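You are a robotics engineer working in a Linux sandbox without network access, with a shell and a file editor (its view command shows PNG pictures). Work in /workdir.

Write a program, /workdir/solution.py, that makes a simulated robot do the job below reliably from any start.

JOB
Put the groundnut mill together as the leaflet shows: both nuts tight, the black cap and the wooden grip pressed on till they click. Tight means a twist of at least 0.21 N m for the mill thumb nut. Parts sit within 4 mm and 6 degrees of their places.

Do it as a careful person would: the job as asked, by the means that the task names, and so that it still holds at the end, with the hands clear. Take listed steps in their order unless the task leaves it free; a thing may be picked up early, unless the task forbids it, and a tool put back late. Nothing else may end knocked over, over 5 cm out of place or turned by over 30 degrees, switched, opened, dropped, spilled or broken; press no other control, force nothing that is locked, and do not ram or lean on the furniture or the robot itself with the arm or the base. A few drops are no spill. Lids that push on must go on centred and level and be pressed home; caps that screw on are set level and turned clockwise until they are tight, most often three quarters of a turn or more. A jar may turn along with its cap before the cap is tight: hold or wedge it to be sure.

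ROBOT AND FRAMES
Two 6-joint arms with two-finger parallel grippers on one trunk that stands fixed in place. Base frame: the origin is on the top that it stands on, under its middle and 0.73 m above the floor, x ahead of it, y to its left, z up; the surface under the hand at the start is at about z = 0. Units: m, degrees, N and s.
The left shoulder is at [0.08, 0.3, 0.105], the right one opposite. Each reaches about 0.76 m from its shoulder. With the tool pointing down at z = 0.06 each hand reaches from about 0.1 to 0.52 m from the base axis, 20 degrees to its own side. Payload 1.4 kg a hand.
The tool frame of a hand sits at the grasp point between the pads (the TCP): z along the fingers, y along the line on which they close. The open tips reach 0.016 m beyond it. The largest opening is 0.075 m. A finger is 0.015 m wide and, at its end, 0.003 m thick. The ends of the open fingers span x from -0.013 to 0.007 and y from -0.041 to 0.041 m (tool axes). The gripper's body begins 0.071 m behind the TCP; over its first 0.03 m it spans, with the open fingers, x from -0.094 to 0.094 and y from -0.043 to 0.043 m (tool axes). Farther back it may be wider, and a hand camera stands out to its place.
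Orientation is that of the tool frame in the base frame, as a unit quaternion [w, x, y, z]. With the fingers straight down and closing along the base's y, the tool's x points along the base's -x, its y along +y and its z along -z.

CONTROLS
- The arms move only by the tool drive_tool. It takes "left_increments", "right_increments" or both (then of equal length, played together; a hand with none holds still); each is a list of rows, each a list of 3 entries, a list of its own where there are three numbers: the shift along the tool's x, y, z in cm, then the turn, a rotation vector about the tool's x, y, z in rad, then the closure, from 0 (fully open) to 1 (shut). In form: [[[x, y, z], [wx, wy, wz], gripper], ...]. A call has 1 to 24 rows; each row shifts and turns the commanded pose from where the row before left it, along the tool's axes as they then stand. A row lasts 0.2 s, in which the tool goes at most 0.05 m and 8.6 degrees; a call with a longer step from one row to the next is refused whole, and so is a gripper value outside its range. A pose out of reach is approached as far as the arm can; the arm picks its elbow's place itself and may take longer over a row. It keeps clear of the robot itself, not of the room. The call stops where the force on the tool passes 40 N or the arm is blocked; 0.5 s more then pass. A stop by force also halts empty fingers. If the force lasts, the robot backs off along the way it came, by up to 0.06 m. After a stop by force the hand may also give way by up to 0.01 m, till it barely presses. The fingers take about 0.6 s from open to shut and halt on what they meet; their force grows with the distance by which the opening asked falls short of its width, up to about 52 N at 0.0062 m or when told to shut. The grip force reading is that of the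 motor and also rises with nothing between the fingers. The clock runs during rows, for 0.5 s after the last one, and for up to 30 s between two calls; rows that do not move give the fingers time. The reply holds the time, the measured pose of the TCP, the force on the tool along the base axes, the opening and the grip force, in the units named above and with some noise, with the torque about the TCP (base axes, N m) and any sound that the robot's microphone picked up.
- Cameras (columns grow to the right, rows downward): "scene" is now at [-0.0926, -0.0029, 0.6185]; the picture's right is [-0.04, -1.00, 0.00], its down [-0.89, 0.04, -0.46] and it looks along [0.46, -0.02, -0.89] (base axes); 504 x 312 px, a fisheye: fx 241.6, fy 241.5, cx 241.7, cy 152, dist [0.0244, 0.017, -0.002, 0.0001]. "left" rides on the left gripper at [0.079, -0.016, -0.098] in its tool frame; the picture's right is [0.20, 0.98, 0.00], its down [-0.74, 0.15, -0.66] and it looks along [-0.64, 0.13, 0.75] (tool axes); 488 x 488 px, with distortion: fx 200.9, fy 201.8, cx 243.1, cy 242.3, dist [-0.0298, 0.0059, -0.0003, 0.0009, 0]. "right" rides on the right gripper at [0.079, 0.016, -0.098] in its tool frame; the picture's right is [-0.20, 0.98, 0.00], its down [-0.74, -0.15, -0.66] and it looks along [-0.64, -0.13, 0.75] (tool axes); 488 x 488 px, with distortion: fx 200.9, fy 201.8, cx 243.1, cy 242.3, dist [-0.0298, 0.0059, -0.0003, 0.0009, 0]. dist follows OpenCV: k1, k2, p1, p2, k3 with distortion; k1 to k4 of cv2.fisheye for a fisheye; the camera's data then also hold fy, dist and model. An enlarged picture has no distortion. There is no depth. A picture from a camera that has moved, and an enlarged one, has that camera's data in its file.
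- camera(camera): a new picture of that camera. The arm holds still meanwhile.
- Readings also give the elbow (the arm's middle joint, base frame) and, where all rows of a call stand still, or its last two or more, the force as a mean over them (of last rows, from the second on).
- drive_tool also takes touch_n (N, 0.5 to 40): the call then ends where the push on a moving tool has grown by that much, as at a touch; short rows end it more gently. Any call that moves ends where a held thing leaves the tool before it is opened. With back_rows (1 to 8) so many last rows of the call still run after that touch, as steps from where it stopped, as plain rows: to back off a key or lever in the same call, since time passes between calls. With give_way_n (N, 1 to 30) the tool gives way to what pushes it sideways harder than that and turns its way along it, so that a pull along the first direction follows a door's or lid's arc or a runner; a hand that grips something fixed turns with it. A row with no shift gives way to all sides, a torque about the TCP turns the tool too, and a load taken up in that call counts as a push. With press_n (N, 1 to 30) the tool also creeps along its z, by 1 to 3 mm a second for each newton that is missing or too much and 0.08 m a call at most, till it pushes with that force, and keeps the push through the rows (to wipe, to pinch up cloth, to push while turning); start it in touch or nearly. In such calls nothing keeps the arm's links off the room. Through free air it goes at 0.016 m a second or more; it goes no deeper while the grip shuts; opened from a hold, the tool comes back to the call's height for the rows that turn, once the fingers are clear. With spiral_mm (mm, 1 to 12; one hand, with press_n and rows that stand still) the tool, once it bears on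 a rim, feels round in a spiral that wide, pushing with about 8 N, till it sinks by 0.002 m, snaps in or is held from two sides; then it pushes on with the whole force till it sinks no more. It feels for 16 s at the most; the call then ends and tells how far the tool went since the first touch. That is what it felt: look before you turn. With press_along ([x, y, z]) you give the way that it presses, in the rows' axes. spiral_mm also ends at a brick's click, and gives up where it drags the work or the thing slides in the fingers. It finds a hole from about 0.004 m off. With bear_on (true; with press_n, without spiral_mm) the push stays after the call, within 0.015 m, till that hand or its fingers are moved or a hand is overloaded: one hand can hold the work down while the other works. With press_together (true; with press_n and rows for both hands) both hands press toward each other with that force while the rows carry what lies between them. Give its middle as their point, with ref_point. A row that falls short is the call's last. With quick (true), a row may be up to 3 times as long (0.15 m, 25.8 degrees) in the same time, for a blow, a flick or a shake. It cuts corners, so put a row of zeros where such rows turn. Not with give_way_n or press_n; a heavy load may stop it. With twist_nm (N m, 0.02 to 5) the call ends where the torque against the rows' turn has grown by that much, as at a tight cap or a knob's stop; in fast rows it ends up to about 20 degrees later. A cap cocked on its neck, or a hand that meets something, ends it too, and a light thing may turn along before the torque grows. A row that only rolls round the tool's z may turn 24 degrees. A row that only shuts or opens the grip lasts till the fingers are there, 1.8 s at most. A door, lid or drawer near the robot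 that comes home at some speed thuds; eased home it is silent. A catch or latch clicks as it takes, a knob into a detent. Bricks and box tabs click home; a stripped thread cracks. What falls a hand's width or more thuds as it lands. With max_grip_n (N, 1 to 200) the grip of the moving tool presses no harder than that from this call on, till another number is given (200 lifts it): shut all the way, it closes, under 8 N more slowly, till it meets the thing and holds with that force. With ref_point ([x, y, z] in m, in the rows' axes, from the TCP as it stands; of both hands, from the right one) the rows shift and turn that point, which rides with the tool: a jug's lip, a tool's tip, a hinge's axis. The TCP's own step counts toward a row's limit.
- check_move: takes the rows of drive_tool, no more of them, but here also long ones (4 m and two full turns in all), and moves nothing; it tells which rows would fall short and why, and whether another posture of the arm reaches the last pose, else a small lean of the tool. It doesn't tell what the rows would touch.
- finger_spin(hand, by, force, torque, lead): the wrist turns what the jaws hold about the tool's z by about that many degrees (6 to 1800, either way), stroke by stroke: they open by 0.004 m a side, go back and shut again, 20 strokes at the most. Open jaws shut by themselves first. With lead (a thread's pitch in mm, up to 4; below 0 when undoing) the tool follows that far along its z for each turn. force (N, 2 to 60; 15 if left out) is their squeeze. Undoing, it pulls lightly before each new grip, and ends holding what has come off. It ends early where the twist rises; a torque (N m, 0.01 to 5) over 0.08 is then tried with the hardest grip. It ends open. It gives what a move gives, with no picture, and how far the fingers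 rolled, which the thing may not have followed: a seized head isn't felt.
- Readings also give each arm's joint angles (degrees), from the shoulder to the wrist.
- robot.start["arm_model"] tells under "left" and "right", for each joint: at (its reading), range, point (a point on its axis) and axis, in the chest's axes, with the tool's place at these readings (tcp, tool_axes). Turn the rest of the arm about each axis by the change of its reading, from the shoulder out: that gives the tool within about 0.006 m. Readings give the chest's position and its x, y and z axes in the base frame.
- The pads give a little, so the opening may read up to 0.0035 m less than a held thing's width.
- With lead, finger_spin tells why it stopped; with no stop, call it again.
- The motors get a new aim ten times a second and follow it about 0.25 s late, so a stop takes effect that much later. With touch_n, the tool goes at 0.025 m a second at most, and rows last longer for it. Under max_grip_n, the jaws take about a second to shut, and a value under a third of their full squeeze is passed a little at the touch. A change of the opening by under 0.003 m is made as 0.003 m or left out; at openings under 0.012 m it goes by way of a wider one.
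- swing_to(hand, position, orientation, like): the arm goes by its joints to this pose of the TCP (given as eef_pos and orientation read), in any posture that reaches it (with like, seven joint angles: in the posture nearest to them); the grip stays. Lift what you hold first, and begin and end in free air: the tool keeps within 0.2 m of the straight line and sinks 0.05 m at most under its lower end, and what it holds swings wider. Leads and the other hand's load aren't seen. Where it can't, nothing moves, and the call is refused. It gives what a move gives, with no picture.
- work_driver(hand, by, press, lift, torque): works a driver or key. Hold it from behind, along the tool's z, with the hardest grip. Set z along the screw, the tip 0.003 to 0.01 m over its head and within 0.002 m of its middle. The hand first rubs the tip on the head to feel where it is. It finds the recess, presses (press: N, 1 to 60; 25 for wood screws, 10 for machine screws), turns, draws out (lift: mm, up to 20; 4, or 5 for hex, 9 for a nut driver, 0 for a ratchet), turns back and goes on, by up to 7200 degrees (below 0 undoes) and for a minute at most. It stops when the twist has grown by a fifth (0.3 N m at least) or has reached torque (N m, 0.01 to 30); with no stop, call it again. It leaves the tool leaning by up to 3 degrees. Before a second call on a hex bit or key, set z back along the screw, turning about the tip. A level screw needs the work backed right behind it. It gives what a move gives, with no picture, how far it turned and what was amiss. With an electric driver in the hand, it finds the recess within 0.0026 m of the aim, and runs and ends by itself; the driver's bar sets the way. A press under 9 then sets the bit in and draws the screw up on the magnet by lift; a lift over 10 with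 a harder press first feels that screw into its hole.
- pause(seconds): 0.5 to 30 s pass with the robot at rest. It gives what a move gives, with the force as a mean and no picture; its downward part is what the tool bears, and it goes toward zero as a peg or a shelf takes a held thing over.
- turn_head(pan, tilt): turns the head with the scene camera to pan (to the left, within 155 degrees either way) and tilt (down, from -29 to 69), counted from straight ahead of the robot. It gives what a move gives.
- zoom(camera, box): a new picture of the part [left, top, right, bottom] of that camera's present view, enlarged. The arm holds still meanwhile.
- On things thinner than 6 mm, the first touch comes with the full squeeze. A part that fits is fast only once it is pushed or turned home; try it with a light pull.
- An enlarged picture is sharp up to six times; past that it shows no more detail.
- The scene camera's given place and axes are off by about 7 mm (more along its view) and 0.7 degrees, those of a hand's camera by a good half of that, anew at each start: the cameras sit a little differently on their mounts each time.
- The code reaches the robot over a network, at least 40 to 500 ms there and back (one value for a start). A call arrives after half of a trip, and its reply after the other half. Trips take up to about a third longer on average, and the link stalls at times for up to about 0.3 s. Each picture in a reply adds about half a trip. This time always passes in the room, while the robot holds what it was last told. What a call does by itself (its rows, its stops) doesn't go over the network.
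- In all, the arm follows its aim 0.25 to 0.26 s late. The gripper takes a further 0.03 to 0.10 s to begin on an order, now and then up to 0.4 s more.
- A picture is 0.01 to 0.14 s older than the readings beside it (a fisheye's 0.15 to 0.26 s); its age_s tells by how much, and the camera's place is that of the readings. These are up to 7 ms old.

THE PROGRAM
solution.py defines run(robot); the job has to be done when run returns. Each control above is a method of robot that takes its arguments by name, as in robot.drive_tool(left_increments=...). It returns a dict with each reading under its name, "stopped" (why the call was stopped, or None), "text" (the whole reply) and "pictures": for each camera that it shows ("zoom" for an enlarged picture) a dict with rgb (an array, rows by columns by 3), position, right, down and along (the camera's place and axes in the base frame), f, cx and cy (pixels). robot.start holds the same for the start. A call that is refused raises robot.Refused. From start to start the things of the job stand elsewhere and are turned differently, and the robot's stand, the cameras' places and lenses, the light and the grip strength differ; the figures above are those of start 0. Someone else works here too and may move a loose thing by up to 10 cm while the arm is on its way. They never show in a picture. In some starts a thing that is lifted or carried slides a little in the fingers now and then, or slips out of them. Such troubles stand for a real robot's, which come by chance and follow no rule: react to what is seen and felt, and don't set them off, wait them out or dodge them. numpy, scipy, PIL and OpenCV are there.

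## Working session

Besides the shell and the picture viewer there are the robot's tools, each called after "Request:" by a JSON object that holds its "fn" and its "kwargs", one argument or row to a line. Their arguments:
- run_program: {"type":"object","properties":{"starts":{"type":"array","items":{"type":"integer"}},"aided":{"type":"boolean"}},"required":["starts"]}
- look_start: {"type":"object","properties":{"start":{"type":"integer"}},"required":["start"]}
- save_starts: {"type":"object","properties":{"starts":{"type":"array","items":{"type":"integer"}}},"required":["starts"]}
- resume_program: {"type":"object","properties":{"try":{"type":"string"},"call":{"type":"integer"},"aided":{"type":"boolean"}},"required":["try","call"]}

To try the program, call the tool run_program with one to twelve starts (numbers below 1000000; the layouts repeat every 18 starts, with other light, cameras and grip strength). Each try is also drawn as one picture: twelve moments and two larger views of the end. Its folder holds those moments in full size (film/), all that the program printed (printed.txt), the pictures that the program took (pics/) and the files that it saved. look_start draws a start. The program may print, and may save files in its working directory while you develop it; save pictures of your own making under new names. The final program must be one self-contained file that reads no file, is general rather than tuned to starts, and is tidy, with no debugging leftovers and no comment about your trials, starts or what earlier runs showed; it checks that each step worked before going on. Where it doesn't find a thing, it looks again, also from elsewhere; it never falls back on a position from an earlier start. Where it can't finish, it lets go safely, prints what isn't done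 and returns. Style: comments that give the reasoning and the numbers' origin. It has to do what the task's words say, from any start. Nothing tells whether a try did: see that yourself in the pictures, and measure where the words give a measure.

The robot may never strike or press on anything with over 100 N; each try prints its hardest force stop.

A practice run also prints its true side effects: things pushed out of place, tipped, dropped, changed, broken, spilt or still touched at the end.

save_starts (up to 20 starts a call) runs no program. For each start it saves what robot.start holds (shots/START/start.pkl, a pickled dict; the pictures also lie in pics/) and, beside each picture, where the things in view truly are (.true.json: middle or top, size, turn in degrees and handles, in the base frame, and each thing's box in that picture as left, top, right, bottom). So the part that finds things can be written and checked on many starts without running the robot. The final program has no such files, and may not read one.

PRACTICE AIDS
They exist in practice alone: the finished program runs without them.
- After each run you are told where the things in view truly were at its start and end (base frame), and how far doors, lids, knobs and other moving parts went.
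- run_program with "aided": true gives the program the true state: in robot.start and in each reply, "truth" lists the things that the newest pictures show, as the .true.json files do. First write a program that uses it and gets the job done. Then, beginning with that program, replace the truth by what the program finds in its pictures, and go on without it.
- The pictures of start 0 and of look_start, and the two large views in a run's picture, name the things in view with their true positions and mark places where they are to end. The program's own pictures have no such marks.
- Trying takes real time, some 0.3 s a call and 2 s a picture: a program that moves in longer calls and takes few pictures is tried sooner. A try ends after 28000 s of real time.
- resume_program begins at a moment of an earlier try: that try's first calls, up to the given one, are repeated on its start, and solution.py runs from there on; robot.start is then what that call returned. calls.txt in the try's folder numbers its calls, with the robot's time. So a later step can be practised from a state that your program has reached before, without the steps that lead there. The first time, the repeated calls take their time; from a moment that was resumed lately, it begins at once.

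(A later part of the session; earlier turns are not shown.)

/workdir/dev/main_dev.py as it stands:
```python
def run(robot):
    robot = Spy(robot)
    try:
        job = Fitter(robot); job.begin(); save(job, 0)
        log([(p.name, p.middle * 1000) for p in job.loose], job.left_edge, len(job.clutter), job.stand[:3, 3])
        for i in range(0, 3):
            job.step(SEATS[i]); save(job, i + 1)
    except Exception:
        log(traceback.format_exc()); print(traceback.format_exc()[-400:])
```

Request:
{"fn": "run_program", "kwargs": {
  "starts": [0]
}}

```text
start 0: the program ran to its end; ended at 157 s after 115 calls; force stops 1, the hardest at 48 N; side effects: none; picture: runs/012_start0/film.png
truly, at the start (base frame, m): paste bowl middle [0.405, 0.283, 0.017], turned -98.0 degrees; mill spindle middle [0.418, -0.19, 0.1], turned -92.0 degrees; lower burr middle [0.153, -0.037, 0.008], turned 146.0 degrees; upper burr middle [0.243, -0.178, 0.011], turned -37.0 degrees; feed worm middle [0.384, -0.265, 0.017], turned 147.0 degrees; mill hopper middle [0.219, 0.271, 0.026], turned -176.0 degrees; bridge bar middle [0.127, 0.089, 0.007], turned 143.0 degrees; spacer collar middle [0.243, -0.285, 0.015], turned 36.0 degrees; mill crank middle [0.477, 0.083, 0.021], turned 99.0 degrees; mill thumb nut middle [0.346, -0.145, 0.01], turned -18.0 degrees; mill thumb nut middle [0.45, -0.318, 0.01], turned 32.0 degrees; spindle cap middle [0.256, -0.098, 0.01], turned -14.0 degrees; crank grip middle [0.603, -0.266, 0.014], turned -25.0 degrees; little burner cap middle [0.425, -0.385, 0.008], turned -90.0 degrees; spindle holder middle [0.418, -0.19, 0.023], turned -92.0 degrees; burner crown middle [0.425, -0.48, 0.011], turned -90.0 degrees
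truly, at the end (base frame, m): paste bowl middle [0.356, 0.019, 0.047], turned -134.0 degrees; mill spindle middle [0.454, 0.117, 0.005], turned -13.0 degrees; lower burr middle [0.367, -0.004, 0.058], turned 145.0 degrees; upper burr middle [0.243, -0.178, 0.011], turned -37.0 degrees; feed worm middle [0.384, -0.265, 0.017], turned 147.0 degrees; mill hopper middle [0.219, 0.271, 0.026], turned -176.0 degrees; bridge bar middle [0.127, 0.089, 0.007], turned 143.0 degrees; spacer collar middle [0.243, -0.285, 0.015], turned 36.0 degrees; mill crank middle [0.479, 0.083, 0.021], turned 96.0 degrees; mill thumb nut middle [0.346, -0.145, 0.01], turned -18.0 degrees; mill thumb nut middle [0.45, -0.318, 0.01], turned 32.0 degrees; spindle cap middle [0.256, -0.098, 0.01], turned -14.0 degrees; crank grip middle [0.603, -0.266, 0.014], turned -25.0 degrees; mill stand middle [0.355, 0.02, 0.089], turned -90.0 degrees; spindle holder middle [0.418, -0.189, 0.023], turned -92.0 degrees; leaflet middle [0.634, 0.094, 0.133], turned -88.0 degrees
0 14; 1 47; 2 87; 3 115;
```

```bash
cd /workdir; ls dev runs; wc -l dev/p*.py dev/harness.py dev/main_dev.py; cat dev/build.sh
```

```text
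dev:
build.sh
dbg.py
err.pkl
exp2.py
exp3.py
expA.py
expB.py
expC.py
explib.py
harness.py
kin0.py
layouts.pkl
log005.pkl
log006.pkl
main_dev.py
models0.py
mont.py
p1_geom.py
p2_vision.py
p3_models.py
p4_kin.py
p5_find.py
p6_arm.py
p7_plan.py
p8_table.py
p9_job.py
pfit.py
s1.py
s10.py
s11.py
s12.py
s2.py
s3.py
s4.py
s5.py
s6.py
s7.py
s8.py
s9.py
t1.py
t2.py
t3.py
t4.py
t5.py
t6.py
t7.py
t8.py
t9.py

runs:
002_start0
003_start0
004_start0
005_start0
006_start0
007_start0
007_start14
007_start3
008_start0
008_start1
008_start2
008_start3
008_start4
008_start6
008_start7
008_start8
008_start9
009_start10
009_start11
009_start12
009_start13
009_start14
009_start15
009_start16
009_start17
010_start0
011_start0
012_start0
  242 dev/p1_geom.py
  175 dev/p2_vision.py
   92 dev/p3_models.py
   88 dev/p4_kin.py
  137 dev/p5_find.py
  157 dev/p6_arm.py
  162 dev/p7_plan.py
  201 dev/p8_table.py
  198 dev/p9_job.py
   45 dev/pfit.py
   70 dev/harness.py
    9 dev/main_dev.py
 1576 total
#!/bin/bash
cd /workdir/dev; cat p1_geom.py p2_vision.py p3_models.py p4_kin.py p5_find.py p6_arm.py p7_plan.py p8_table.py p9_job.py $(ls pa_*.py 2>/dev/null) harness.py ${1:-main_dev.py} > ../solution.py; python -m py_compile ../solution.py
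```

```bash
cd /workdir/dev; cat p1_geom.py p2_vision.py
```

```text
import numpy as np
import cv2
from scipy.optimize import least_squares
from scipy.sparse.csgraph import dijkstra
from scipy.spatial import ConvexHull, cKDTree
from scipy.spatial.transform import Rotation

# ----------------------------------------------------------------------------
# Poses are 4 x 4 matrices. Lengths are metres; MM and DEG make numbers legible.
# ----------------------------------------------------------------------------
MM, DEG = 1e-3, np.pi / 180
UP = np.array([0.0, 0.0, 1.0])


def unit(v):
    v = np.asarray(v, float)
    return v / np.maximum(np.linalg.norm(v, axis=-1, keepdims=True), 1e-12)


def length(v):
    return float(np.linalg.norm(v))


def wrap(angle, period=2 * np.pi):
    return (angle + period / 2) % period - period / 2


def turn(vector):
    return cv2.Rodrigues(np.asarray(vector, float))[0]


def turn_of(matrix):
    return Rotation.from_matrix(matrix[:3, :3]).as_rotvec()


def pose(place=(0, 0, 0), axes=None):
    T = np.eye(4)
    T[:3, 3] = place
    if axes is not None:
        T[:3, :3] = axes
    return T


def upright(place, yaw=0.0):
    return pose(place, turn(UP * yaw))


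def inverse(T):
    return pose(-T[:3, :3].T @ T[:3, 3], T[:3, :3].T)


def carry(T, points):
    return np.asarray(points, float) @ T[:3, :3].T + T[:3, 3]


def shifted(T, by):
    return pose(T[:3, 3] + by, T[:3, :3])


def turned_about(T, vector, point):
    R = turn(vector)
    return pose(R @ (T[:3, 3] - point) + point, R @ T[:3, :3])


def yaw_of(T):
    return float(np.arctan2(T[1, 0], T[0, 0]))


def angle_between(a, b):
    return float(np.arctan2(length(np.cross(a, b)), np.dot(a, b)))


def swing(a, b):
    """The shortest turn that takes direction a to direction b."""
    return unit(np.cross(a, b)) * angle_between(a, b)


def blend(A, B, share):
    return pose(A[:3, 3] + share * (B[:3, 3] - A[:3, 3]),
                A[:3, :3] @ turn(share * turn_of(inverse(A) @ B)))


# ----------------------------------------------------------------------------
# Solids. Each gives its edges as seen from an eye, and what a ray meets first.
# ----------------------------------------------------------------------------
def line_points(a, b, step):
    n = max(int(round(length(b - a) / step)), 1)
    share = (np.arange(n)[:, None] + 0.5) / n
    return a + share * (b - a), np.tile(unit(b - a), (n, 1))


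class Lathe:
    """A turned solid. The profile lists (radius, height) in mm; a third entry
    of 0 marks a rounded corner, which shows no edge of its own."""

    def __init__(self, profile, at=(0, 0), colour=None, outline=True):
        self.r = np.array([p[0] for p in profile]) * MM
        self.z = np.array([p[1] for p in profile]) * MM
        self.sharp = [len(p) < 3 or p[2] for p in profile]
        self.at = np.array([at[0], at[1], 0]) * MM
        self.colour, self.outline = colour, outline

    def hull(self):
        a = np.arange(12) * np.pi / 6
        return np.vstack([np.c_[r * np.cos(a), r * np.sin(a), 0 * a + z]
                          for r, z in zip(self.r, self.z)]) + self.at

    def skin(self, step):
        rings = []
        for r0, z0, r1, z1 in zip(self.r, self.z, self.r[1:], self.z[1:]):
            for share in np.linspace(0, 1, int(np.hypot(r1 - r0, z1 - z0) / step) + 2):
                r, z = r0 + share * (r1 - r0), z0 + share * (z1 - z0)
                a = np.linspace(0, 2 * np.pi, int(2 * np.pi * r / step) + 3)[1:]
                rings.append(np.c_[r * np.cos(a), r * np.sin(a), 0 * a + z])
        return np.vstack(rings) + self.at

    def edges(self, eye, step):
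        found = []
        for r, z, sharp in zip(self.r, self.z, self.sharp):
            if sharp and r > 0:
                n = max(int(2 * np.pi * r / step), 12)
                a = (np.arange(n) + 0.5) * 2 * np.pi / n
                found.append((np.c_[r * np.cos(a), r * np.sin(a), 0 * a + z] + self.at,
                              np.c_[-np.sin(a), np.cos(a), 0 * a]))
        e = eye - self.at
        for r0, z0, r1, z1 in zip(self.r, self.z, self.r[1:], self.z[1:]):
            if z1 <= z0 or not self.outline:
                continue  # flats and bores have no outline
            # A cone's outline is where its tangent plane holds the eye.
            c = (r0 + (r1 - r0) * (e[2] - z0) / (z1 - z0)) / max(np.hypot(e[0], e[1]), 1e-9)
            if abs(c) < 1:
                for a in np.arctan2(e[1], e[0]) + np.array([-1, 1]) * np.arccos(c):
                    out = np.array([np.cos(a), np.sin(a), 0])
                    found.append(line_points(self.at + r0 * out + z0 * UP,
                                             self.at + r1 * out + z1 * UP, step))
        return found

    def hit(self, origin, rays):
        """Distance along each unit ray to the surface (inf for a miss)."""
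        o = origin - self.at
        best = np.full(len(rays), np.inf)
        dz, flat = rays[:, 2], rays[:, 0] ** 2 + rays[:, 1] ** 2
        across, start = rays[:, :2] @ o[:2], o[0] ** 2 + o[1] ** 2
        with np.errstate(all="ignore"):
            for r0, z0, r1, z1 in zip(self.r, self.z, self.r[1:], self.z[1:]):
                if z0 == z1:
                    t = (z0 - o[2]) / dz
                    rr = start + 2 * t * across + t * t * flat
                    ok = (t > 0) & (rr >= min(r0, r1) ** 2) & (rr <= max(r0, r1) ** 2)
                    best = np.where(ok & (t < best), t, best)
                    continue
                k = (r1 - r0) / (z1 - z0)
                m = r0 + k * (o[2] - z0)
                a, b = flat - (k * dz) ** 2, across - m * k * dz
                root = np.sqrt(b * b - a * (start - m * m))
                for t in ((-b - root) / a, (-b + root) / a):
                    z = o[2] + t * dz
                    ok = (t > 0) & (z >= min(z0, z1)) & (z <= max(z0, z1))
                    best = np.where(ok & (t < best), t, best)
        return best


class Block:
    """A convex solid between two polygons with corresponding corners (mm)."""

    def __init__(self, bottom, top, colour=None, posts=True, drawn=True):
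        self.bottom, self.top = np.array(bottom, float) * MM, np.array(top, float) * MM
        self.colour, self.posts, self.drawn = colour, posts, drawn
        b, t, n = self.bottom, self.top, len(bottom)
        faces = [b[:3], t[:3]] + [(b[i], b[(i + 1) % n], t[i]) for i in range(n)]
        normals = unit([np.cross(f[1] - f[0], f[2] - f[0]) for f in faces])
        inward = np.array([f[0] for f in faces]) - self.hull().mean(0)
        self.normals = normals * np.sign(np.sum(normals * inward, 1))[:, None]
        self.limits = (self.hull() @ self.normals.T).max(0)

    def hull(self):
        return np.vstack([self.bottom, self.top])

    def skin(self, step):
        middle = self.top.mean(0)
        rings = []
        for a, b in ((self.bottom, self.top), (self.top, 0 * self.top + middle)):
            count = int(np.linalg.norm(b - a, axis=1).max() / step) + 2
            rings += [a + share * (b - a) for share in np.linspace(0, 1, count)]
        return np.vstack([np.linspace(p, q, int(length(q - p) / step) + 2)
                          for ring in rings for p, q in zip(ring, np.roll(ring, 1, 0))])

    def edges(self, eye, step):
        if not self.drawn:
            return []
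        b, t, n = self.bottom, self.top, len(self.top)
        lines = [(ring[i], ring[(i + 1) % n]) for ring in (b, t) for i in range(n)]
        if self.posts:
            lines += list(zip(b, t))
        return [line_points(p, q, step) for p, q in lines]

    def hit(self, origin, rays):
        speed = rays @ self.normals.T
        with np.errstate(all="ignore"):
            t = (self.limits - self.normals @ origin) / speed
        enter = np.where(speed < 0, t, -np.inf).max(1)
        leave = np.where(speed > 0, t, np.inf).min(1)
        return np.where((enter < leave) & (enter > 0), enter, np.inf)


def prism(outline, z0, z1, colour=None, **how):
    return Block([(x, y, z0) for x, y in outline], [(x, y, z1) for x, y in outline], colour, **how)


def box(x0, x1, y0, y1, z0, z1, colour=None, **how):
    return prism([(x0, y0), (x1, y0), (x1, y1), (x0, y1)], z0, z1, colour, **how)


def rounded(half_x, half_y, radius):
    return [(sx * (half_x - radius) + radius * np.cos(a), sy * (half_y - radius) + radius * np.sin(a))
            for k, (sx, sy) in enumerate([(1, 1), (-1, 1), (-1, -1), (1, -1)])
            for a in (k + np.linspace(0, 1, 4)) * np.pi / 2]


def hexagon(flats, at=(0, 0)):
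    a = np.arange(6) * np.pi / 3
    return np.c_[np.cos(a), np.sin(a)] * flats / np.sqrt(3) + at


def first_hit(scene, eye, rays):
    """Distance along rays to a scene, which is a list of (solids, pose)."""
    best = np.full(len(rays), np.inf)
    for solids, T in scene:
        origin, local = carry(inverse(T), eye), rays @ T[:3, :3]
        for solid in solids:
            best = np.minimum(best, solid.hit(origin, local))
    return best


def hull_of(solids):
    return np.vstack([solid.hull() for solid in solids])


def skin_of(solids, step):
    """Points on the solids' surfaces, about one to a cube of side `step`."""
    points = np.vstack([solid.skin(step) for solid in solids])
    return points[np.unique(np.round(points / (0.7 * step)), axis=0, return_index=True)[1]]


# ----------------------------------------------------------------------------
# Pictures, and fitting a model's edges to them.
# ----------------------------------------------------------------------------
class View:
    """A picture with its camera. eye is the camera's pose (right, down, along)."""

    def __init__(self, picture, eye=None):
        self.rgb = np.asarray(picture["rgb"])
        self.height, self.width = self.rgb.shape[:2]
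        self.focal = np.array([picture["f"], picture.get("fy", picture["f"])], float)
        self.centre = np.array([picture["cx"], picture["cy"]], float)
        self.model, self.dist = picture.get("model"), picture.get("dist")
        axes = np.array([picture["right"], picture["down"], picture["along"]], float).T
        u, _, vt = np.linalg.svd(axes)
        self.eye = pose(picture["position"], u @ vt) if eye is None else eye
        # Logarithms make an edge as strong in shade as in bright light.
        self.log = cv2.GaussianBlur(np.log(self.rgb.astype(np.float32) + 12), (0, 0), 0.8)

    def project(self, points):
        c = carry(inverse(self.eye), np.atleast_2d(points))
        xy = c[..., :2] / np.maximum(c[..., 2:], 1e-3)
        rr = np.sum(xy * xy, -1, keepdims=True) if self.model else None
        if self.model == "fisheye":
            a = np.arctan(np.sqrt(rr))
            xy = unit(xy) * a * (1 + sum(k * a ** (2 * i + 2) for i, k in enumerate(self.dist)))
        elif self.model:
            k1, k2, p1, p2 = self.dist[:4]
            x, y, rr = xy[:, :1], xy[:, 1:], np.minimum(rr, 4.0)
            xy = xy * (1 + k1 * rr + k2 * rr * rr) + np.hstack(
                [2 * p1 * x * y + p2 * (rr + 2 * x * x), p1 * (rr + 2 * y * y) + 2 * p2 * x * y])
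        return xy * self.focal + self.centre

    def inside(self, pixels, margin=0):
        return np.all((pixels >= margin) & (pixels <= np.array([self.width, self.height]) - 1 - margin), -1)

    def box_around(self, points):
        """A square box for zoom that holds the points, as far as the picture goes."""
        pixels = np.clip(self.project(points), 0, [self.width, self.height])
        side = int(np.clip(np.ptp(pixels, axis=0).max(), 84, self.height))  # 84 px: six times enlarged
        corner = (pixels.min(0) + pixels.max(0) - side) / 2
        left, top = np.clip(corner, 0, [self.width - side, self.height - side]).astype(int).tolist()
        return [left, top, left + side, top + side]

    def pick(self, image, pixels, beyond):
        """The image's values at the nearest pixels; `beyond` outside of it."""
        column = np.clip(pixels[..., 0] + 0.5, 0, self.width - 1).astype(int)
        row = np.clip(pixels[..., 1] + 0.5, 0, self.height - 1).astype(int)
        return np.where(self.inside(pixels), image[row, column], beyond)

    def sample(self, image, pixels):
        pixels = np.asarray(pixels, np.float32)
        return cv2.remap(image, pixels[..., 0], pixels[..., 1], cv2.INTER_LINEAR,
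                         borderMode=cv2.BORDER_REPLICATE)


def visible_edges(view, solids, T, others, spacing=5.0):
    """Points on the edges that the view shows of a model at T, with their
    directions, about `spacing` pixels apart."""
    eye = view.eye[:3, 3]
    local_eye = carry(inverse(T), eye)
    found = []
    for solid in solids:
        step = spacing * length(solid.hull().mean(0) - local_eye) / view.focal[0]
        found += solid.edges(local_eye, step)
    points = carry(T, np.vstack([p for p, _ in found]))
    along = np.vstack([d for _, d in found]) @ T[:3, :3].T
    keep = view.inside(view.project(points), 3) & ((points - eye) @ view.eye[:3, 2] > 0.02)
    points, along = points[keep], along[keep]
    far = np.linalg.norm(points - eye, axis=1)
    keep = first_hit([(solids, T)] + list(others), eye, unit(points - eye)) > far - 0.7 * MM
    return points[keep], along[keep]


def edge_normals(view, points, along):
    pixels = view.project(points)
    tangent = unit(view.project(points + 0.2 * MM * along) - pixels)
    return pixels, tangent, np.c_[-tangent[:, 1], tangent[:, 0]]


def edge_profiles(view, pixels, tangent, normal, reach):
    """How much like an edge (0 to 1) the picture is at each whole pixel up to
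    `reach` along each normal, and that edge's offset to a fraction of a pixel."""
    offsets = np.arange(-reach - 2, reach + 3, dtype=float)
    line = pixels[:, None] + offsets[None, :, None] * normal[:, None]
    strips = [view.sample(view.log, line + s * tangent[:, None]) for s in (-1.5, 0, 1.5)]
    mean = sum(strips) / 3
    across = np.linalg.norm(mean[:, 2:] - mean[:, :-2], axis=2) / 2
    lengthwise = np.linalg.norm(strips[2] - strips[0], axis=2)[:, 2:-2] / 3
    left, mid, right = across[:, :-2], across[:, 1:-1], across[:, 2:]
    peak = (mid > left) & (mid >= right)
    fine = offsets[2:-2] + np.where(peak, (right - left) / (2 * (2 * mid - left - right) + 1e-9), 0)
    # Sensor grain gives slopes of about 0.015 a pixel; clear edges 0.05 and more.
    strength = mid ** 2 / (mid ** 2 + 0.04 ** 2 + (2 * lengthwise) ** 2)
    return np.where(peak, strength, 0), fine


def fit(views, solids, T, others=(), spread=(5 * MM, 3 * DEG), prior=None, reach=4 * MM, pivot=None):
    """Moves the model from T until its edges lie on the pictures' edges.

    Each edge point is drawn to the picture's edges within a window that
    narrows from `reach` to about a pixel. `spread` is how far the model may
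    plausibly be from `prior`: shift and turn, each one number or one for each
    axis of the frame, about `pivot` (else the model's middle). Returns the pose, the share of the edges that the
    pictures bear out, and the covariance (shift, turn) about the model's middle."""
    prior = T if prior is None else prior
    hull = hull_of(solids)
    middle = (hull.min(0) + hull.max(0)) / 2 if pivot is None else pivot
    stiffness = np.diag(1 / np.r_[np.ones(3) * spread[0], np.ones(3) * spread[1]] ** 2)
    support, H = 0.0, stiffness
    for stage in range(7):
        gathered = []
        centre = carry(T, middle)
        for view in views:
            points, along = visible_edges(view, solids, T, others)
            if len(points) < 5:
                continue
            pixels, tangent, normal = edge_normals(view, points, along)
            scale = view.focal[0] / length(points.mean(0) - view.eye[:3, 3])
            window = max(reach * scale * 0.55 ** stage if stage < 5 else 0, 1.2)
            strength, offset = edge_profiles(view, pixels, tangent, normal, int(min(2 * window + 2, 60)))
            slope = np.stack([np.sum((view.project(points + 1e-4 * e) - pixels) * normal, 1) / 1e-4
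                              for e in np.eye(3)], 1)
            gathered.append((np.hstack([slope, np.cross(points - centre, slope)]), strength, offset, window))
        if not gathered:
            return T, 0.0, np.linalg.inv(stiffness)
        away = np.r_[centre - carry(prior, middle), turn_of(T @ inverse(prior))]
        step = np.zeros(6)
        for _ in range(5):
            H, g, borne = stiffness.copy(), -stiffness @ (away + step), []
            for J, strength, offset, window in gathered:
                miss = offset - (J @ step)[:, None]
                pull = strength * np.exp(-0.5 * (miss / window) ** 2)
                total = pull.sum(1) + 0.15  # the 0.15 stands for "no edge here"
                # Neighbouring points err alike, so each counts as 2 px off at best.
                weight = pull.sum(1) / total / (4 + window ** 2)
                H += J.T @ (J * weight[:, None])
                g += J.T @ ((pull * miss).sum(1) / total / (4 + window ** 2))
                borne.append(pull.max(1))
            step += np.linalg.solve(H, g)
        support = float(np.concatenate(borne).mean())
        T = shifted(turned_about(T, step[3:], centre), step[:3])
    return T, support, np.linalg.inv(H)


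def edge_support(view, solids, T, others):
    """The share of a model's visible edges that the picture shows where they should be."""
    points, along = visible_edges(view, solids, T, others)
    if len(points) < 5:
        return 0.0
    return float(edge_profiles(view, *edge_normals(view, points, along), 2)[0].max(1).mean())


def slide_to_edges(view, solids, T, others, reach):
    """Slides the model across the view, by up to `reach`, to where its edges
    match best. Returns the pose there and the match (0 to 1)."""
    depth = (carry(T, hull_of(solids).mean(0)) - view.eye[:3, 3]) @ view.eye[:3, 2]
    points, along = visible_edges(view, solids, T, others, spacing=8)
    if len(points) < 8:
        return T, 0.0
    pixels, _, normal = edge_normals(view, points, along)
    span = reach * view.focal[0] / depth
    stride = max(span / 24, 1.0)
    soft = cv2.GaussianBlur(view.log, (0, 0), 0.7 * stride)
    slopes = [cv2.Sobel(soft, -1, 1 - i, i) * (stride + 1) / 16 for i in (0, 1)]
    steps = np.arange(-span, span + stride / 2, stride)
    shifts = np.stack(np.meshgrid(steps, steps), -1).reshape(-1, 2)
    at = pixels + shifts[:, None]
    gx, gy = (view.sample(slope, at) for slope in slopes)
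    across = np.sum((gx * normal[:, :1] + gy * normal[:, 1:]) ** 2, 2)
    lengthwise = np.sum((gy * normal[:, :1] - gx * normal[:, 1:]) ** 2, 2)
    match = (across / (across + 0.04 ** 2 + 4 * lengthwise)).mean(1)
    best = int(np.argmax(match))
    return shifted(T, view.eye[:3, :2] @ (shifts[best] * depth / view.focal)), float(match[best])
```

```bash
cd /workdir/dev; cat p3_models.py p4_kin.py p6_arm.py
```

```text
# ----------------------------------------------------------------------------
# The mill's parts (mm), measured in enlarged pictures. Each stands on z = 0.
# ----------------------------------------------------------------------------
POST = 72  # the posts' distance from the middle

STAND = [box(-100, 100, -65, 65, 0, 17.5, "wood"),
         prism(rounded(90, 52, 18), 17.5, 26, "red", posts=False),
         Lathe([(13.8, 26), (13.8, 58, 0), (12.8, 59), (6.9, 59), (5.3, 57.4), (5.3, 28, 0)], colour="red")]
for end in (-POST, POST):
    STAND += [Lathe([(9.2, 26), (7.8, 36, 0), (7.8, 117), (0, 117)], (end, 0), "red"),
              Lathe([(4.2, 117), (4.2, 149.5, 0), (3.8, 149.6, 0), (3.8, 175, 0), (2, 178, 0), (0, 178)], (end, 0))]

HOLDER = [box(-40, 40, -35, 35, 0, 45, "wood")]

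MODELS = {
    "bowl": [Lathe([(48.3, 0), (54, 31), (55.5, 32.5, 0), (54.5, 34, 0), (53, 32), (46.4, 5), (17.9, 5),
                    (17.9, 22.7), (14.3, 22.7), (14.3, 0)], colour="light")],
    "spindle": [Lathe([(3.5, 0, 0), (5, 1.5, 0), (5, 159), (0, 159)]), prism(hexagon(8.7), 159, 172.6),
                Lathe([(3.6, 172.6, 0), (3.6, 182.7, 0), (2.7, 185.3, 0), (1.2, 187, 0), (0, 187)])],
    "lower burr": [Lathe([(27.6, 0), (27.6, 15), (5.5, 15), (5.5, 0)], colour="dark")],
    "upper burr": [Lathe([(27.6, 0), (27.6, 14.8), (12.6, 14.8), (12.6, 19.5, 0), (11.1, 21), (5.5, 21),
                          (5.5, 0)], colour="light")],
    "worm": [Lathe([(9.5, 30, 0), (9.5, 34), (5.6, 34), (5.6, 0, 0)], colour="light"),
             Lathe([(0, 0), (9.5, 0, 0), (12.1, 4, 0), (12.1, 27, 0), (9.5, 30, 0)], colour="light")],
    "hopper": [Lathe([(23, 0), (53, 42), (53, 48), (49.6, 48), (20.5, 0)], colour="red")],
    "bridge": [box(-62, -10, -6.8, 6.8, 1, 13, "light"), box(10, 62, -6.8, 6.8, 1, 13, "light")],
    "nut": [Lathe([(0, 0), (8.5, 0), (8.5, 6, 0), (14.6, 6), (14.6, 18, 0), (13.9, 19), (4.1, 19), (4.1, 1, 0)],
                  colour="gold")],
    "collar": [Lathe([(11, 0), (11, 30), (6.8, 30), (5.4, 28.6), (5.4, 0)], colour="light")],
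    "crank": [Lathe([(12, 0), (12, 15), (5, 15, 0), (5, 0, 0)], colour="red"),
              box(10, 82, -6.7, 6.7, 1.5, 11.5, "red"),
              Lathe([(0, 0), (11.4, 0), (11.4, 15), (0, 15)], (92, 0), "red"),
              Lathe([(3.8, 15), (3.8, 38, 0), (2.3, 40.6, 0), (0, 41)], (92, 0))],
    "cap": [Lathe([(0, 0), (11, 0), (11, 16), (6.5, 19.7, 0), (0, 20)], colour="dark")],
    "grip": [Lathe([(0, 0), (11, 0, 0), (11.8, 1), (11.8, 28, 0), (14.2, 42, 0), (12, 54.3, 0), (8, 56, 0),
                    (0, 56)], colour="wood")],
}
for end in (-1, 1):
    MODELS["hopper"] += [Lathe([(5.2, 26.5), (11, 26.5), (11, 52.5), (5.2, 52.5), (5.2, 26.6, 0)], (end * POST, 0), "red"),
                         box(*sorted([end * 51, end * 62]), -5.4, 5.4, 35, 46, "red")]
for x, bore in ((-POST, 5.2), (0, 5.6), (POST, 5.2)):
    MODELS["bridge"].append(Lathe([(12, 0), (12, 14), (bore, 14), (bore, 0)], (x, 0), "light"))


def hand_solids(opening):
    """What of its own hand the hand camera sees, a little oversize (tool axes)."""
    solids = [box(-94, 13, -52, 52, -101, -62)]
    for s in (-1, 1):
        def section(x0, x1, thick, z):
            y = s * (opening / MM / 2 - 0.6)
            return [(x0, y, z), (x1, y, z), (x1, y + s * thick, z), (x0, y + s * min(thick, 9), z)]
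        knuckle = section(-18, 8.5, 7, -5)
        solids += [Block(section(-2, 8, 4, 17), knuckle), Block(knuckle, section(-62, 11, 28, -62))]
    return solids


class Kind:
    """A sort of part. period is the turn about its axis after which it looks the
    same (0 for a round part); shade is a grey's (cool, bright), see Colours."""

    def __init__(self, name, solids, colour, period=0.0, shade=None, bore=None):
        self.name, self.solids, self.colour = name, solids, colour
        self.period, self.shade = period, shade
        self.bore = bore and [Lathe([bore, (bore[0], bore[1] - 1, 0)])]
        hull = hull_of(solids)
        self.middle = (hull.min(0) + hull.max(0)) / 2
        self.size = float(np.max(hull.max(0) - self.middle))
        self.skin = skin_of(solids, 4 * MM)
        # Points of the main colour: a few well within the part, many on its skin, and its corners.
        painted = [s for s in solids if s.colour == colour] or solids
        skins = [(skin_of([s], self.size / 3), s.hull().mean(0)) for s in painted]
        self.core = np.vstack([skin + 3 * MM * unit(middle - skin) for skin, middle in skins])
        self.patch = skin_of(painted, self.size / 8)
        self.corners = hull_of(painted)[ConvexHull(hull_of(painted)).vertices]


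KINDS = {k.name: k for k in [
    Kind("plate", STAND[1:3], "red", np.pi), Kind("holder", HOLDER, "wood", np.pi),
    Kind("bowl", MODELS["bowl"], "light", shade=(0.11, 0.0)),
    Kind("spindle", MODELS["spindle"], "light"),
    Kind("lower burr", MODELS["lower burr"], "dark", shade=(0.2, -0.5), bore=(5.5, 15)),
    Kind("upper burr", MODELS["upper burr"], "light", shade=(0.19, 0.05), bore=(5.5, 21)),
    Kind("worm", MODELS["worm"], "light", shade=(0.17, -0.1)),
    Kind("hopper", MODELS["hopper"], "red", np.pi),
    Kind("bridge", MODELS["bridge"], "light", np.pi, shade=(0.19, 0.05)),
    Kind("nut", MODELS["nut"], "gold"),
    Kind("collar", MODELS["collar"], "light", shade=(0.09, 0.2)),
    Kind("crank", MODELS["crank"], "red", 2 * np.pi),
    Kind("cap", MODELS["cap"], "dark", shade=(0.19, -0.75)),
    Kind("grip", MODELS["grip"], "wood")]}


# ----------------------------------------------------------------------------
# The arm's geometry.
# ----------------------------------------------------------------------------
def spins(axis, angles):
    """Rotation matrices about one coordinate axis, for an array of angles."""
    R = np.zeros(np.shape(angles) + (3, 3))
    i, j = (axis + 1) % 3, (axis + 2) % 3
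    R[..., axis, axis] = 1
    R[..., i, i] = R[..., j, j] = np.cos(angles)
    R[..., j, i], R[..., i, j] = np.sin(angles), -np.sin(angles)
    return R


MOVING = [0, 1, 3, 4, 5, 6]  # of the seven joints in the readings, the third is fixed
LEVEL_HAND = np.array([[0, 0, 1], [0, 1, 0], [-1, 0, 0]], float)  # fingers along x, camera below


def hand_axes(heading, tilt, roll=0.0):
    """Tool axes with the fingers `tilt` from straight down, towards `heading`."""
    return turn(UP * heading) @ spins(1, np.pi / 2 - tilt) @ spins(0, roll) @ LEVEL_HAND


class Linkage:
    """Closed-form kinematics for arrays of poses. The six joints are: azimuth,
    upper arm's elevation, elbow bend, wrist bend, wrist yaw and roll."""

    def __init__(self, model, chest):
        point, axis = np.array(model["point"]) + chest, unit(model["axis"])
        self.base, shoulder, elbow, wrist = point[0], point[1], point[3], point[4]
        ends = np.linalg.lstsq(np.c_[axis[5], -axis[6]], point[6] - point[5], rcond=None)[0]
        cross = point[6] + ends[1] * axis[6]  # where the yaw and roll axes meet
        tool = pose(np.array(model["tcp"]) + chest, np.array(model["tool_axes"]).T)
        self.shoulder = np.array([length((shoulder - self.base)[:2]), shoulder[2]])
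        self.links = length(elbow - shoulder), length(wrist - elbow), length(cross - wrist)
        self.offset = -carry(inverse(tool), cross)
        now = self.joints(tool)
        room = (np.array(model["range"]) - np.array(model["at"])[:, None])[MOVING] * DEG
        # Each joint's sense follows from its axis; these are the axes of mine.
        side = np.array([-np.sin(now[0]), np.cos(now[0]), 0])
        mine = [UP, -side, side, side, np.cross(unit(cross - wrist), side), tool[:3, 2]]
        self.sense = np.sign(np.sum(axis[MOVING] * mine, 1))
        self.zero = now - self.sense * np.array(model["at"])[MOVING] * DEG
        self.low, self.high = np.sort(now[:, None] + self.sense[:, None] * room, 1).T

    def from_readings(self, degrees):
        return self.zero + self.sense * np.array(degrees)[MOVING] * DEG

    def joints(self, T):
        """Joint angles for tool poses; NaN where the arm is too short."""
        R = T[..., :3, :3]
        w = T[..., :3, 3] - R @ self.offset - [*self.base[:2], 0]
        azimuth = np.arctan2(w[..., 1], w[..., 0])
        local = spins(2, -azimuth) @ R @ LEVEL_HAND.T
        yaw = np.arcsin(np.clip(local[..., 1, 0], -1, 1))
        pitch = np.arctan2(local[..., 2, 0], local[..., 0, 0])
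        roll = np.arctan2(-local[..., 1, 2], local[..., 1, 1])
        upper, fore, short = self.links
        out = np.hypot(w[..., 0], w[..., 1]) - self.shoulder[0] - short * np.cos(pitch)
        up = w[..., 2] - self.shoulder[1] - short * np.sin(pitch)
        with np.errstate(invalid="ignore"):
            bend = np.arccos((out ** 2 + up ** 2 - upper ** 2 - fore ** 2) / (2 * upper * fore))
        lift = np.arctan2(up, out) + np.arctan2(fore * np.sin(bend), upper + fore * np.cos(bend))
        return np.stack([azimuth, lift, bend, wrap(lift - bend - pitch), yaw, roll], -1)

    def skeleton(self, q):
        """Shoulder, elbow, wrist and wrist cross for joint angles."""
        slopes = np.cumsum(q[..., 1:4] * [1, -1, -1], -1)
        steps = np.stack([np.cos(slopes), np.sin(slopes)], -1) * np.array(self.links)[:, None]
        plane = self.shoulder + np.cumsum(np.concatenate([0 * steps[..., :1, :], steps], -2), -2)
        return np.stack([self.base[0] + plane[..., 0] * np.cos(q[..., :1]),
                         self.base[1] + plane[..., 0] * np.sin(q[..., :1]), plane[..., 1]], -1)

    def tool(self, q):
        q = np.asarray(q, float)
        T = np.zeros(q.shape[:-1] + (4, 4))
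        T[..., :3, :3] = (spins(2, q[..., 0]) @ spins(1, q[..., 2] + q[..., 3] - q[..., 1])
                          @ spins(2, q[..., 4]) @ spins(0, q[..., 5]) @ LEVEL_HAND)
        T[..., :3, 3] = self.skeleton(q)[..., 3, :] + T[..., :3, :3] @ self.offset
        T[..., 3, 3] = 1
        return T

    def slack(self, q):
        """How far the joints are from their nearest stop (negative: out of reach).
        A nearly straight elbow counts as a stop, as the arm is unsteady there."""
        room = np.minimum(q - self.low, self.high - q).min(-1)
        return np.nan_to_num(np.minimum(room, q[..., 2] - 18 * DEG), nan=-1.0)


# ----------------------------------------------------------------------------
# Driving an arm accurately in spite of its soft, sticky joints.
# ----------------------------------------------------------------------------
WIDEST = 0.075


class Trouble(Exception):
    """A step did not work out; the message says what was seen or felt."""


class Arm:
    """Poses given to and got from an Arm are true ones: the motors' reading,
    corrected by `bias` (a turn in tool axes) and `drift`, which pictures supply."""

    # A joint follows only once its aim is this far beyond it (measured in small steps).
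    PLAY = np.array([0.05, 0.1, 0.1, 0.75, 0.6, 0.7]) * DEG

    def __init__(self, robot, side):
        self.robot, self.side = robot, side
        self.linkage = Linkage(robot.start["arm_model"][side], np.array(robot.start["chest position"]))
        self.bias, self.drift = np.eye(4), np.zeros(3)
        self.read(robot.start)
        self.aim, self.gap = self.q.copy(), WIDEST
        self.lean = np.zeros(6)  # how much of its play each joint has taken up, -1 to 1
        self.lens = View(robot.start["pictures"][side])
        self.given_mount = inverse(self.linkage.tool(self.q)) @ self.lens.eye
        self.mount = self.given_mount
        self.home_drift = None  # the drift at the mill, once that has been seen

    def read(self, reply):
        w, x, y, z = reply[self.side + "_orientation"]
        self.q = self.linkage.joints(pose(reply[self.side + "_eef_pos"], Rotation.from_quat([x, y, z, w]).as_matrix()))
        self.opening = reply[self.side + "_opening"]
        self.force = np.array(reply[self.side + "_wrist_force"])
        self.torque = np.array(reply[self.side + "_wrist_torque"])
        self.reply = reply

    @property
    def tool(self):
        return self.tools(self.q)

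    def tools(self, q):
        T = self.linkage.tool(q) @ self.bias
        T[..., :3, 3] += self.drift
        return T

    def joints(self, T):
        T = np.array(T)
        T[..., :3, 3] -= self.drift
        return self.linkage.joints(T @ inverse(self.bias))

    def is_at(self, T):
        """Takes note that the tool truly is at T."""
        reading = self.linkage.tool(self.q)
        self.bias, self.drift = pose(axes=reading[:3, :3].T @ T[:3, :3]), T[:3, 3] - reading[:3, 3]

    def hand(self):
        """The hand as an entry of a scene: it hides things from its camera."""
        return hand_solids(self.opening), self.tool

    def look(self, points):
        """An enlarged picture of the given points from the hand's camera."""
        self.lens.eye = self.tool @ self.mount
        view = View(self.robot.zoom(camera=self.side, box=self.lens.box_around(points))["pictures"]["zoom"])
        # The wrist creeps on after a move; the picture tells where it has got to.
        self.q = self.linkage.joints(view.eye @ inverse(self.given_mount))
        view.eye = self.tool @ self.mount
        return view

    def find_mount(self):
        """Places the camera on the hand by the two open fingertips, which must
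        show dark against a plain ground. Their corners lie at `tips`."""
        tips = np.array([[6.5, side * (self.opening / MM / 2 + 1.3), 15.5] for side in (-1, 1)]) * MM
        view = self.look(carry(self.tool, np.vstack([tips + [0, side * 0.022, 0] for side in (-1, 1)])))
        view.eye = self.given_mount
        grey = view.rgb.mean(2)
        dark = np.argwhere(grey < 0.55 * np.median(grey))[:, ::-1]
        seen = []
        for pixel in view.project(tips):
            near = dark[np.linalg.norm(dark - pixel, axis=1) < 0.1 * view.focal[0]]
            if len(near) < 50:
                raise Trouble(f"the {self.side} fingertips do not show")
            seen.append(near[near[:, 1] < near[:, 1].min() + 4].mean(0))
        offset = least_squares(lambda by: (view.project(tips + by * MM) - seen).ravel(), np.zeros(3)).x
        self.mount = shifted(self.given_mount, -offset * MM)

    def send(self, aims, gaps=None, **how):
        """Plays joint aims as rows of drive_tool. Returns why it stopped, or None."""
        rows, last = [], self.aim
        for aim, gap in zip(aims, gaps or [self.gap] * len(aims)):
            whole = inverse(self.linkage.tool(last)) @ self.linkage.tool(aim)
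            # A row may go 50 mm and 8.6 degrees at most.
            count = int(max(length(whole[:3, 3]) / 0.044, length(turn_of(whole)) / (7.5 * DEG))) + 1
            between = np.linspace(last, aim, count + 1)
            for a, b in zip(between, between[1:]):
                step = inverse(self.linkage.tool(a)) @ self.linkage.tool(b)
                rows.append((b, gap, [(step[:3, 3] * 100).tolist(), turn_of(step).tolist(), 1 - gap / WIDEST]))
            last = aim
        self.heard = ""
        for first in range(0, len(rows), 24):
            some = rows[first:first + 24]
            self.read(self.robot.drive_tool(**{self.side + "_increments": [row for _, _, row in some]}, **how))
            self.heard += self.reply["text"]
            for aim, self.gap, _ in some:
                self.lean = np.clip(self.lean + (aim - self.aim) / self.PLAY / 2, -1, 1)
                self.aim = aim
            if self.reply["stopped"] or "commanded pose is now the measured" in self.reply["text"]:
                self.aim, self.lean = self.q.copy(), np.zeros(6)
                return self.reply["stopped"] or "it fell short"
        return None

    def follow(self, path, gaps=None, **how):
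        """Takes the joints along a path, aiming ahead of each by its play."""
        sag = self.aim - self.q - self.lean * self.PLAY
        aims, lean = [], self.lean
        for before, q in zip([self.q, *path], path):
            # The play is crossed gradually, or the readings' scatter would make it hunt.
            lean = np.clip(lean + (q - before) / (0.3 * DEG), -1, 1)
            aims.append(q + sag + lean * self.PLAY)
        stopped = self.send(aims + aims[-1:], gaps and gaps + gaps[-1:], **how)
        if not stopped:
            self.lean = lean
        return stopped

    def through(self, poses, **how):
        path = self.joints(poses)
        if np.min(self.linkage.slack(path)) < -1 * DEG:
            raise Trouble("a move would leave the arm's reach")
        return self.follow(path, **how)

    def line(self, goal, speed=0.05, **how):
        """Moves the tool straight to a pose, at `speed` in m/s."""
        start = self.tool
        far = max(length(goal[:3, 3] - start[:3, 3]), 0.15 * length(turn_of(inverse(start) @ goal)))
        count = int(far / (0.2 * speed)) + 1
        return self.through([blend(start, goal, (n + 1) / count) for n in range(count)], **how)

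    def settle(self, goal, point=(0, 0, 0), within=0.7 * MM):
        """Brings the tool to a pose, above all its `point` (tool axes). The last
        millimetres are left to the three big joints, which have hardly any play."""
        for attempt in range(6):
            miss = carry(goal, point) - carry(self.tool, point)
            if attempt < 3 and (length(turn_of(inverse(goal) @ self.tool)) > 0.9 * DEG or length(miss) > 4 * MM):
                stopped = self.line(goal)
            elif length(miss) > within:
                nudged = self.tools(self.q + np.eye(6)[:3] * 1e-4)
                slopes = np.array([carry(T, point) - carry(self.tool, point) for T in nudged]).T / 1e-4
                stopped = self.send([self.aim + np.r_[np.linalg.solve(slopes, 0.9 * miss), 0, 0, 0]] * 2)
            else:
                return
            if stopped:
                raise Trouble(f"the {self.side} hand was stopped: {stopped}")

    def set_gap(self, gap, **how):
        return self.send([self.aim], [float(np.clip(gap, 0, WIDEST))], **how)
```

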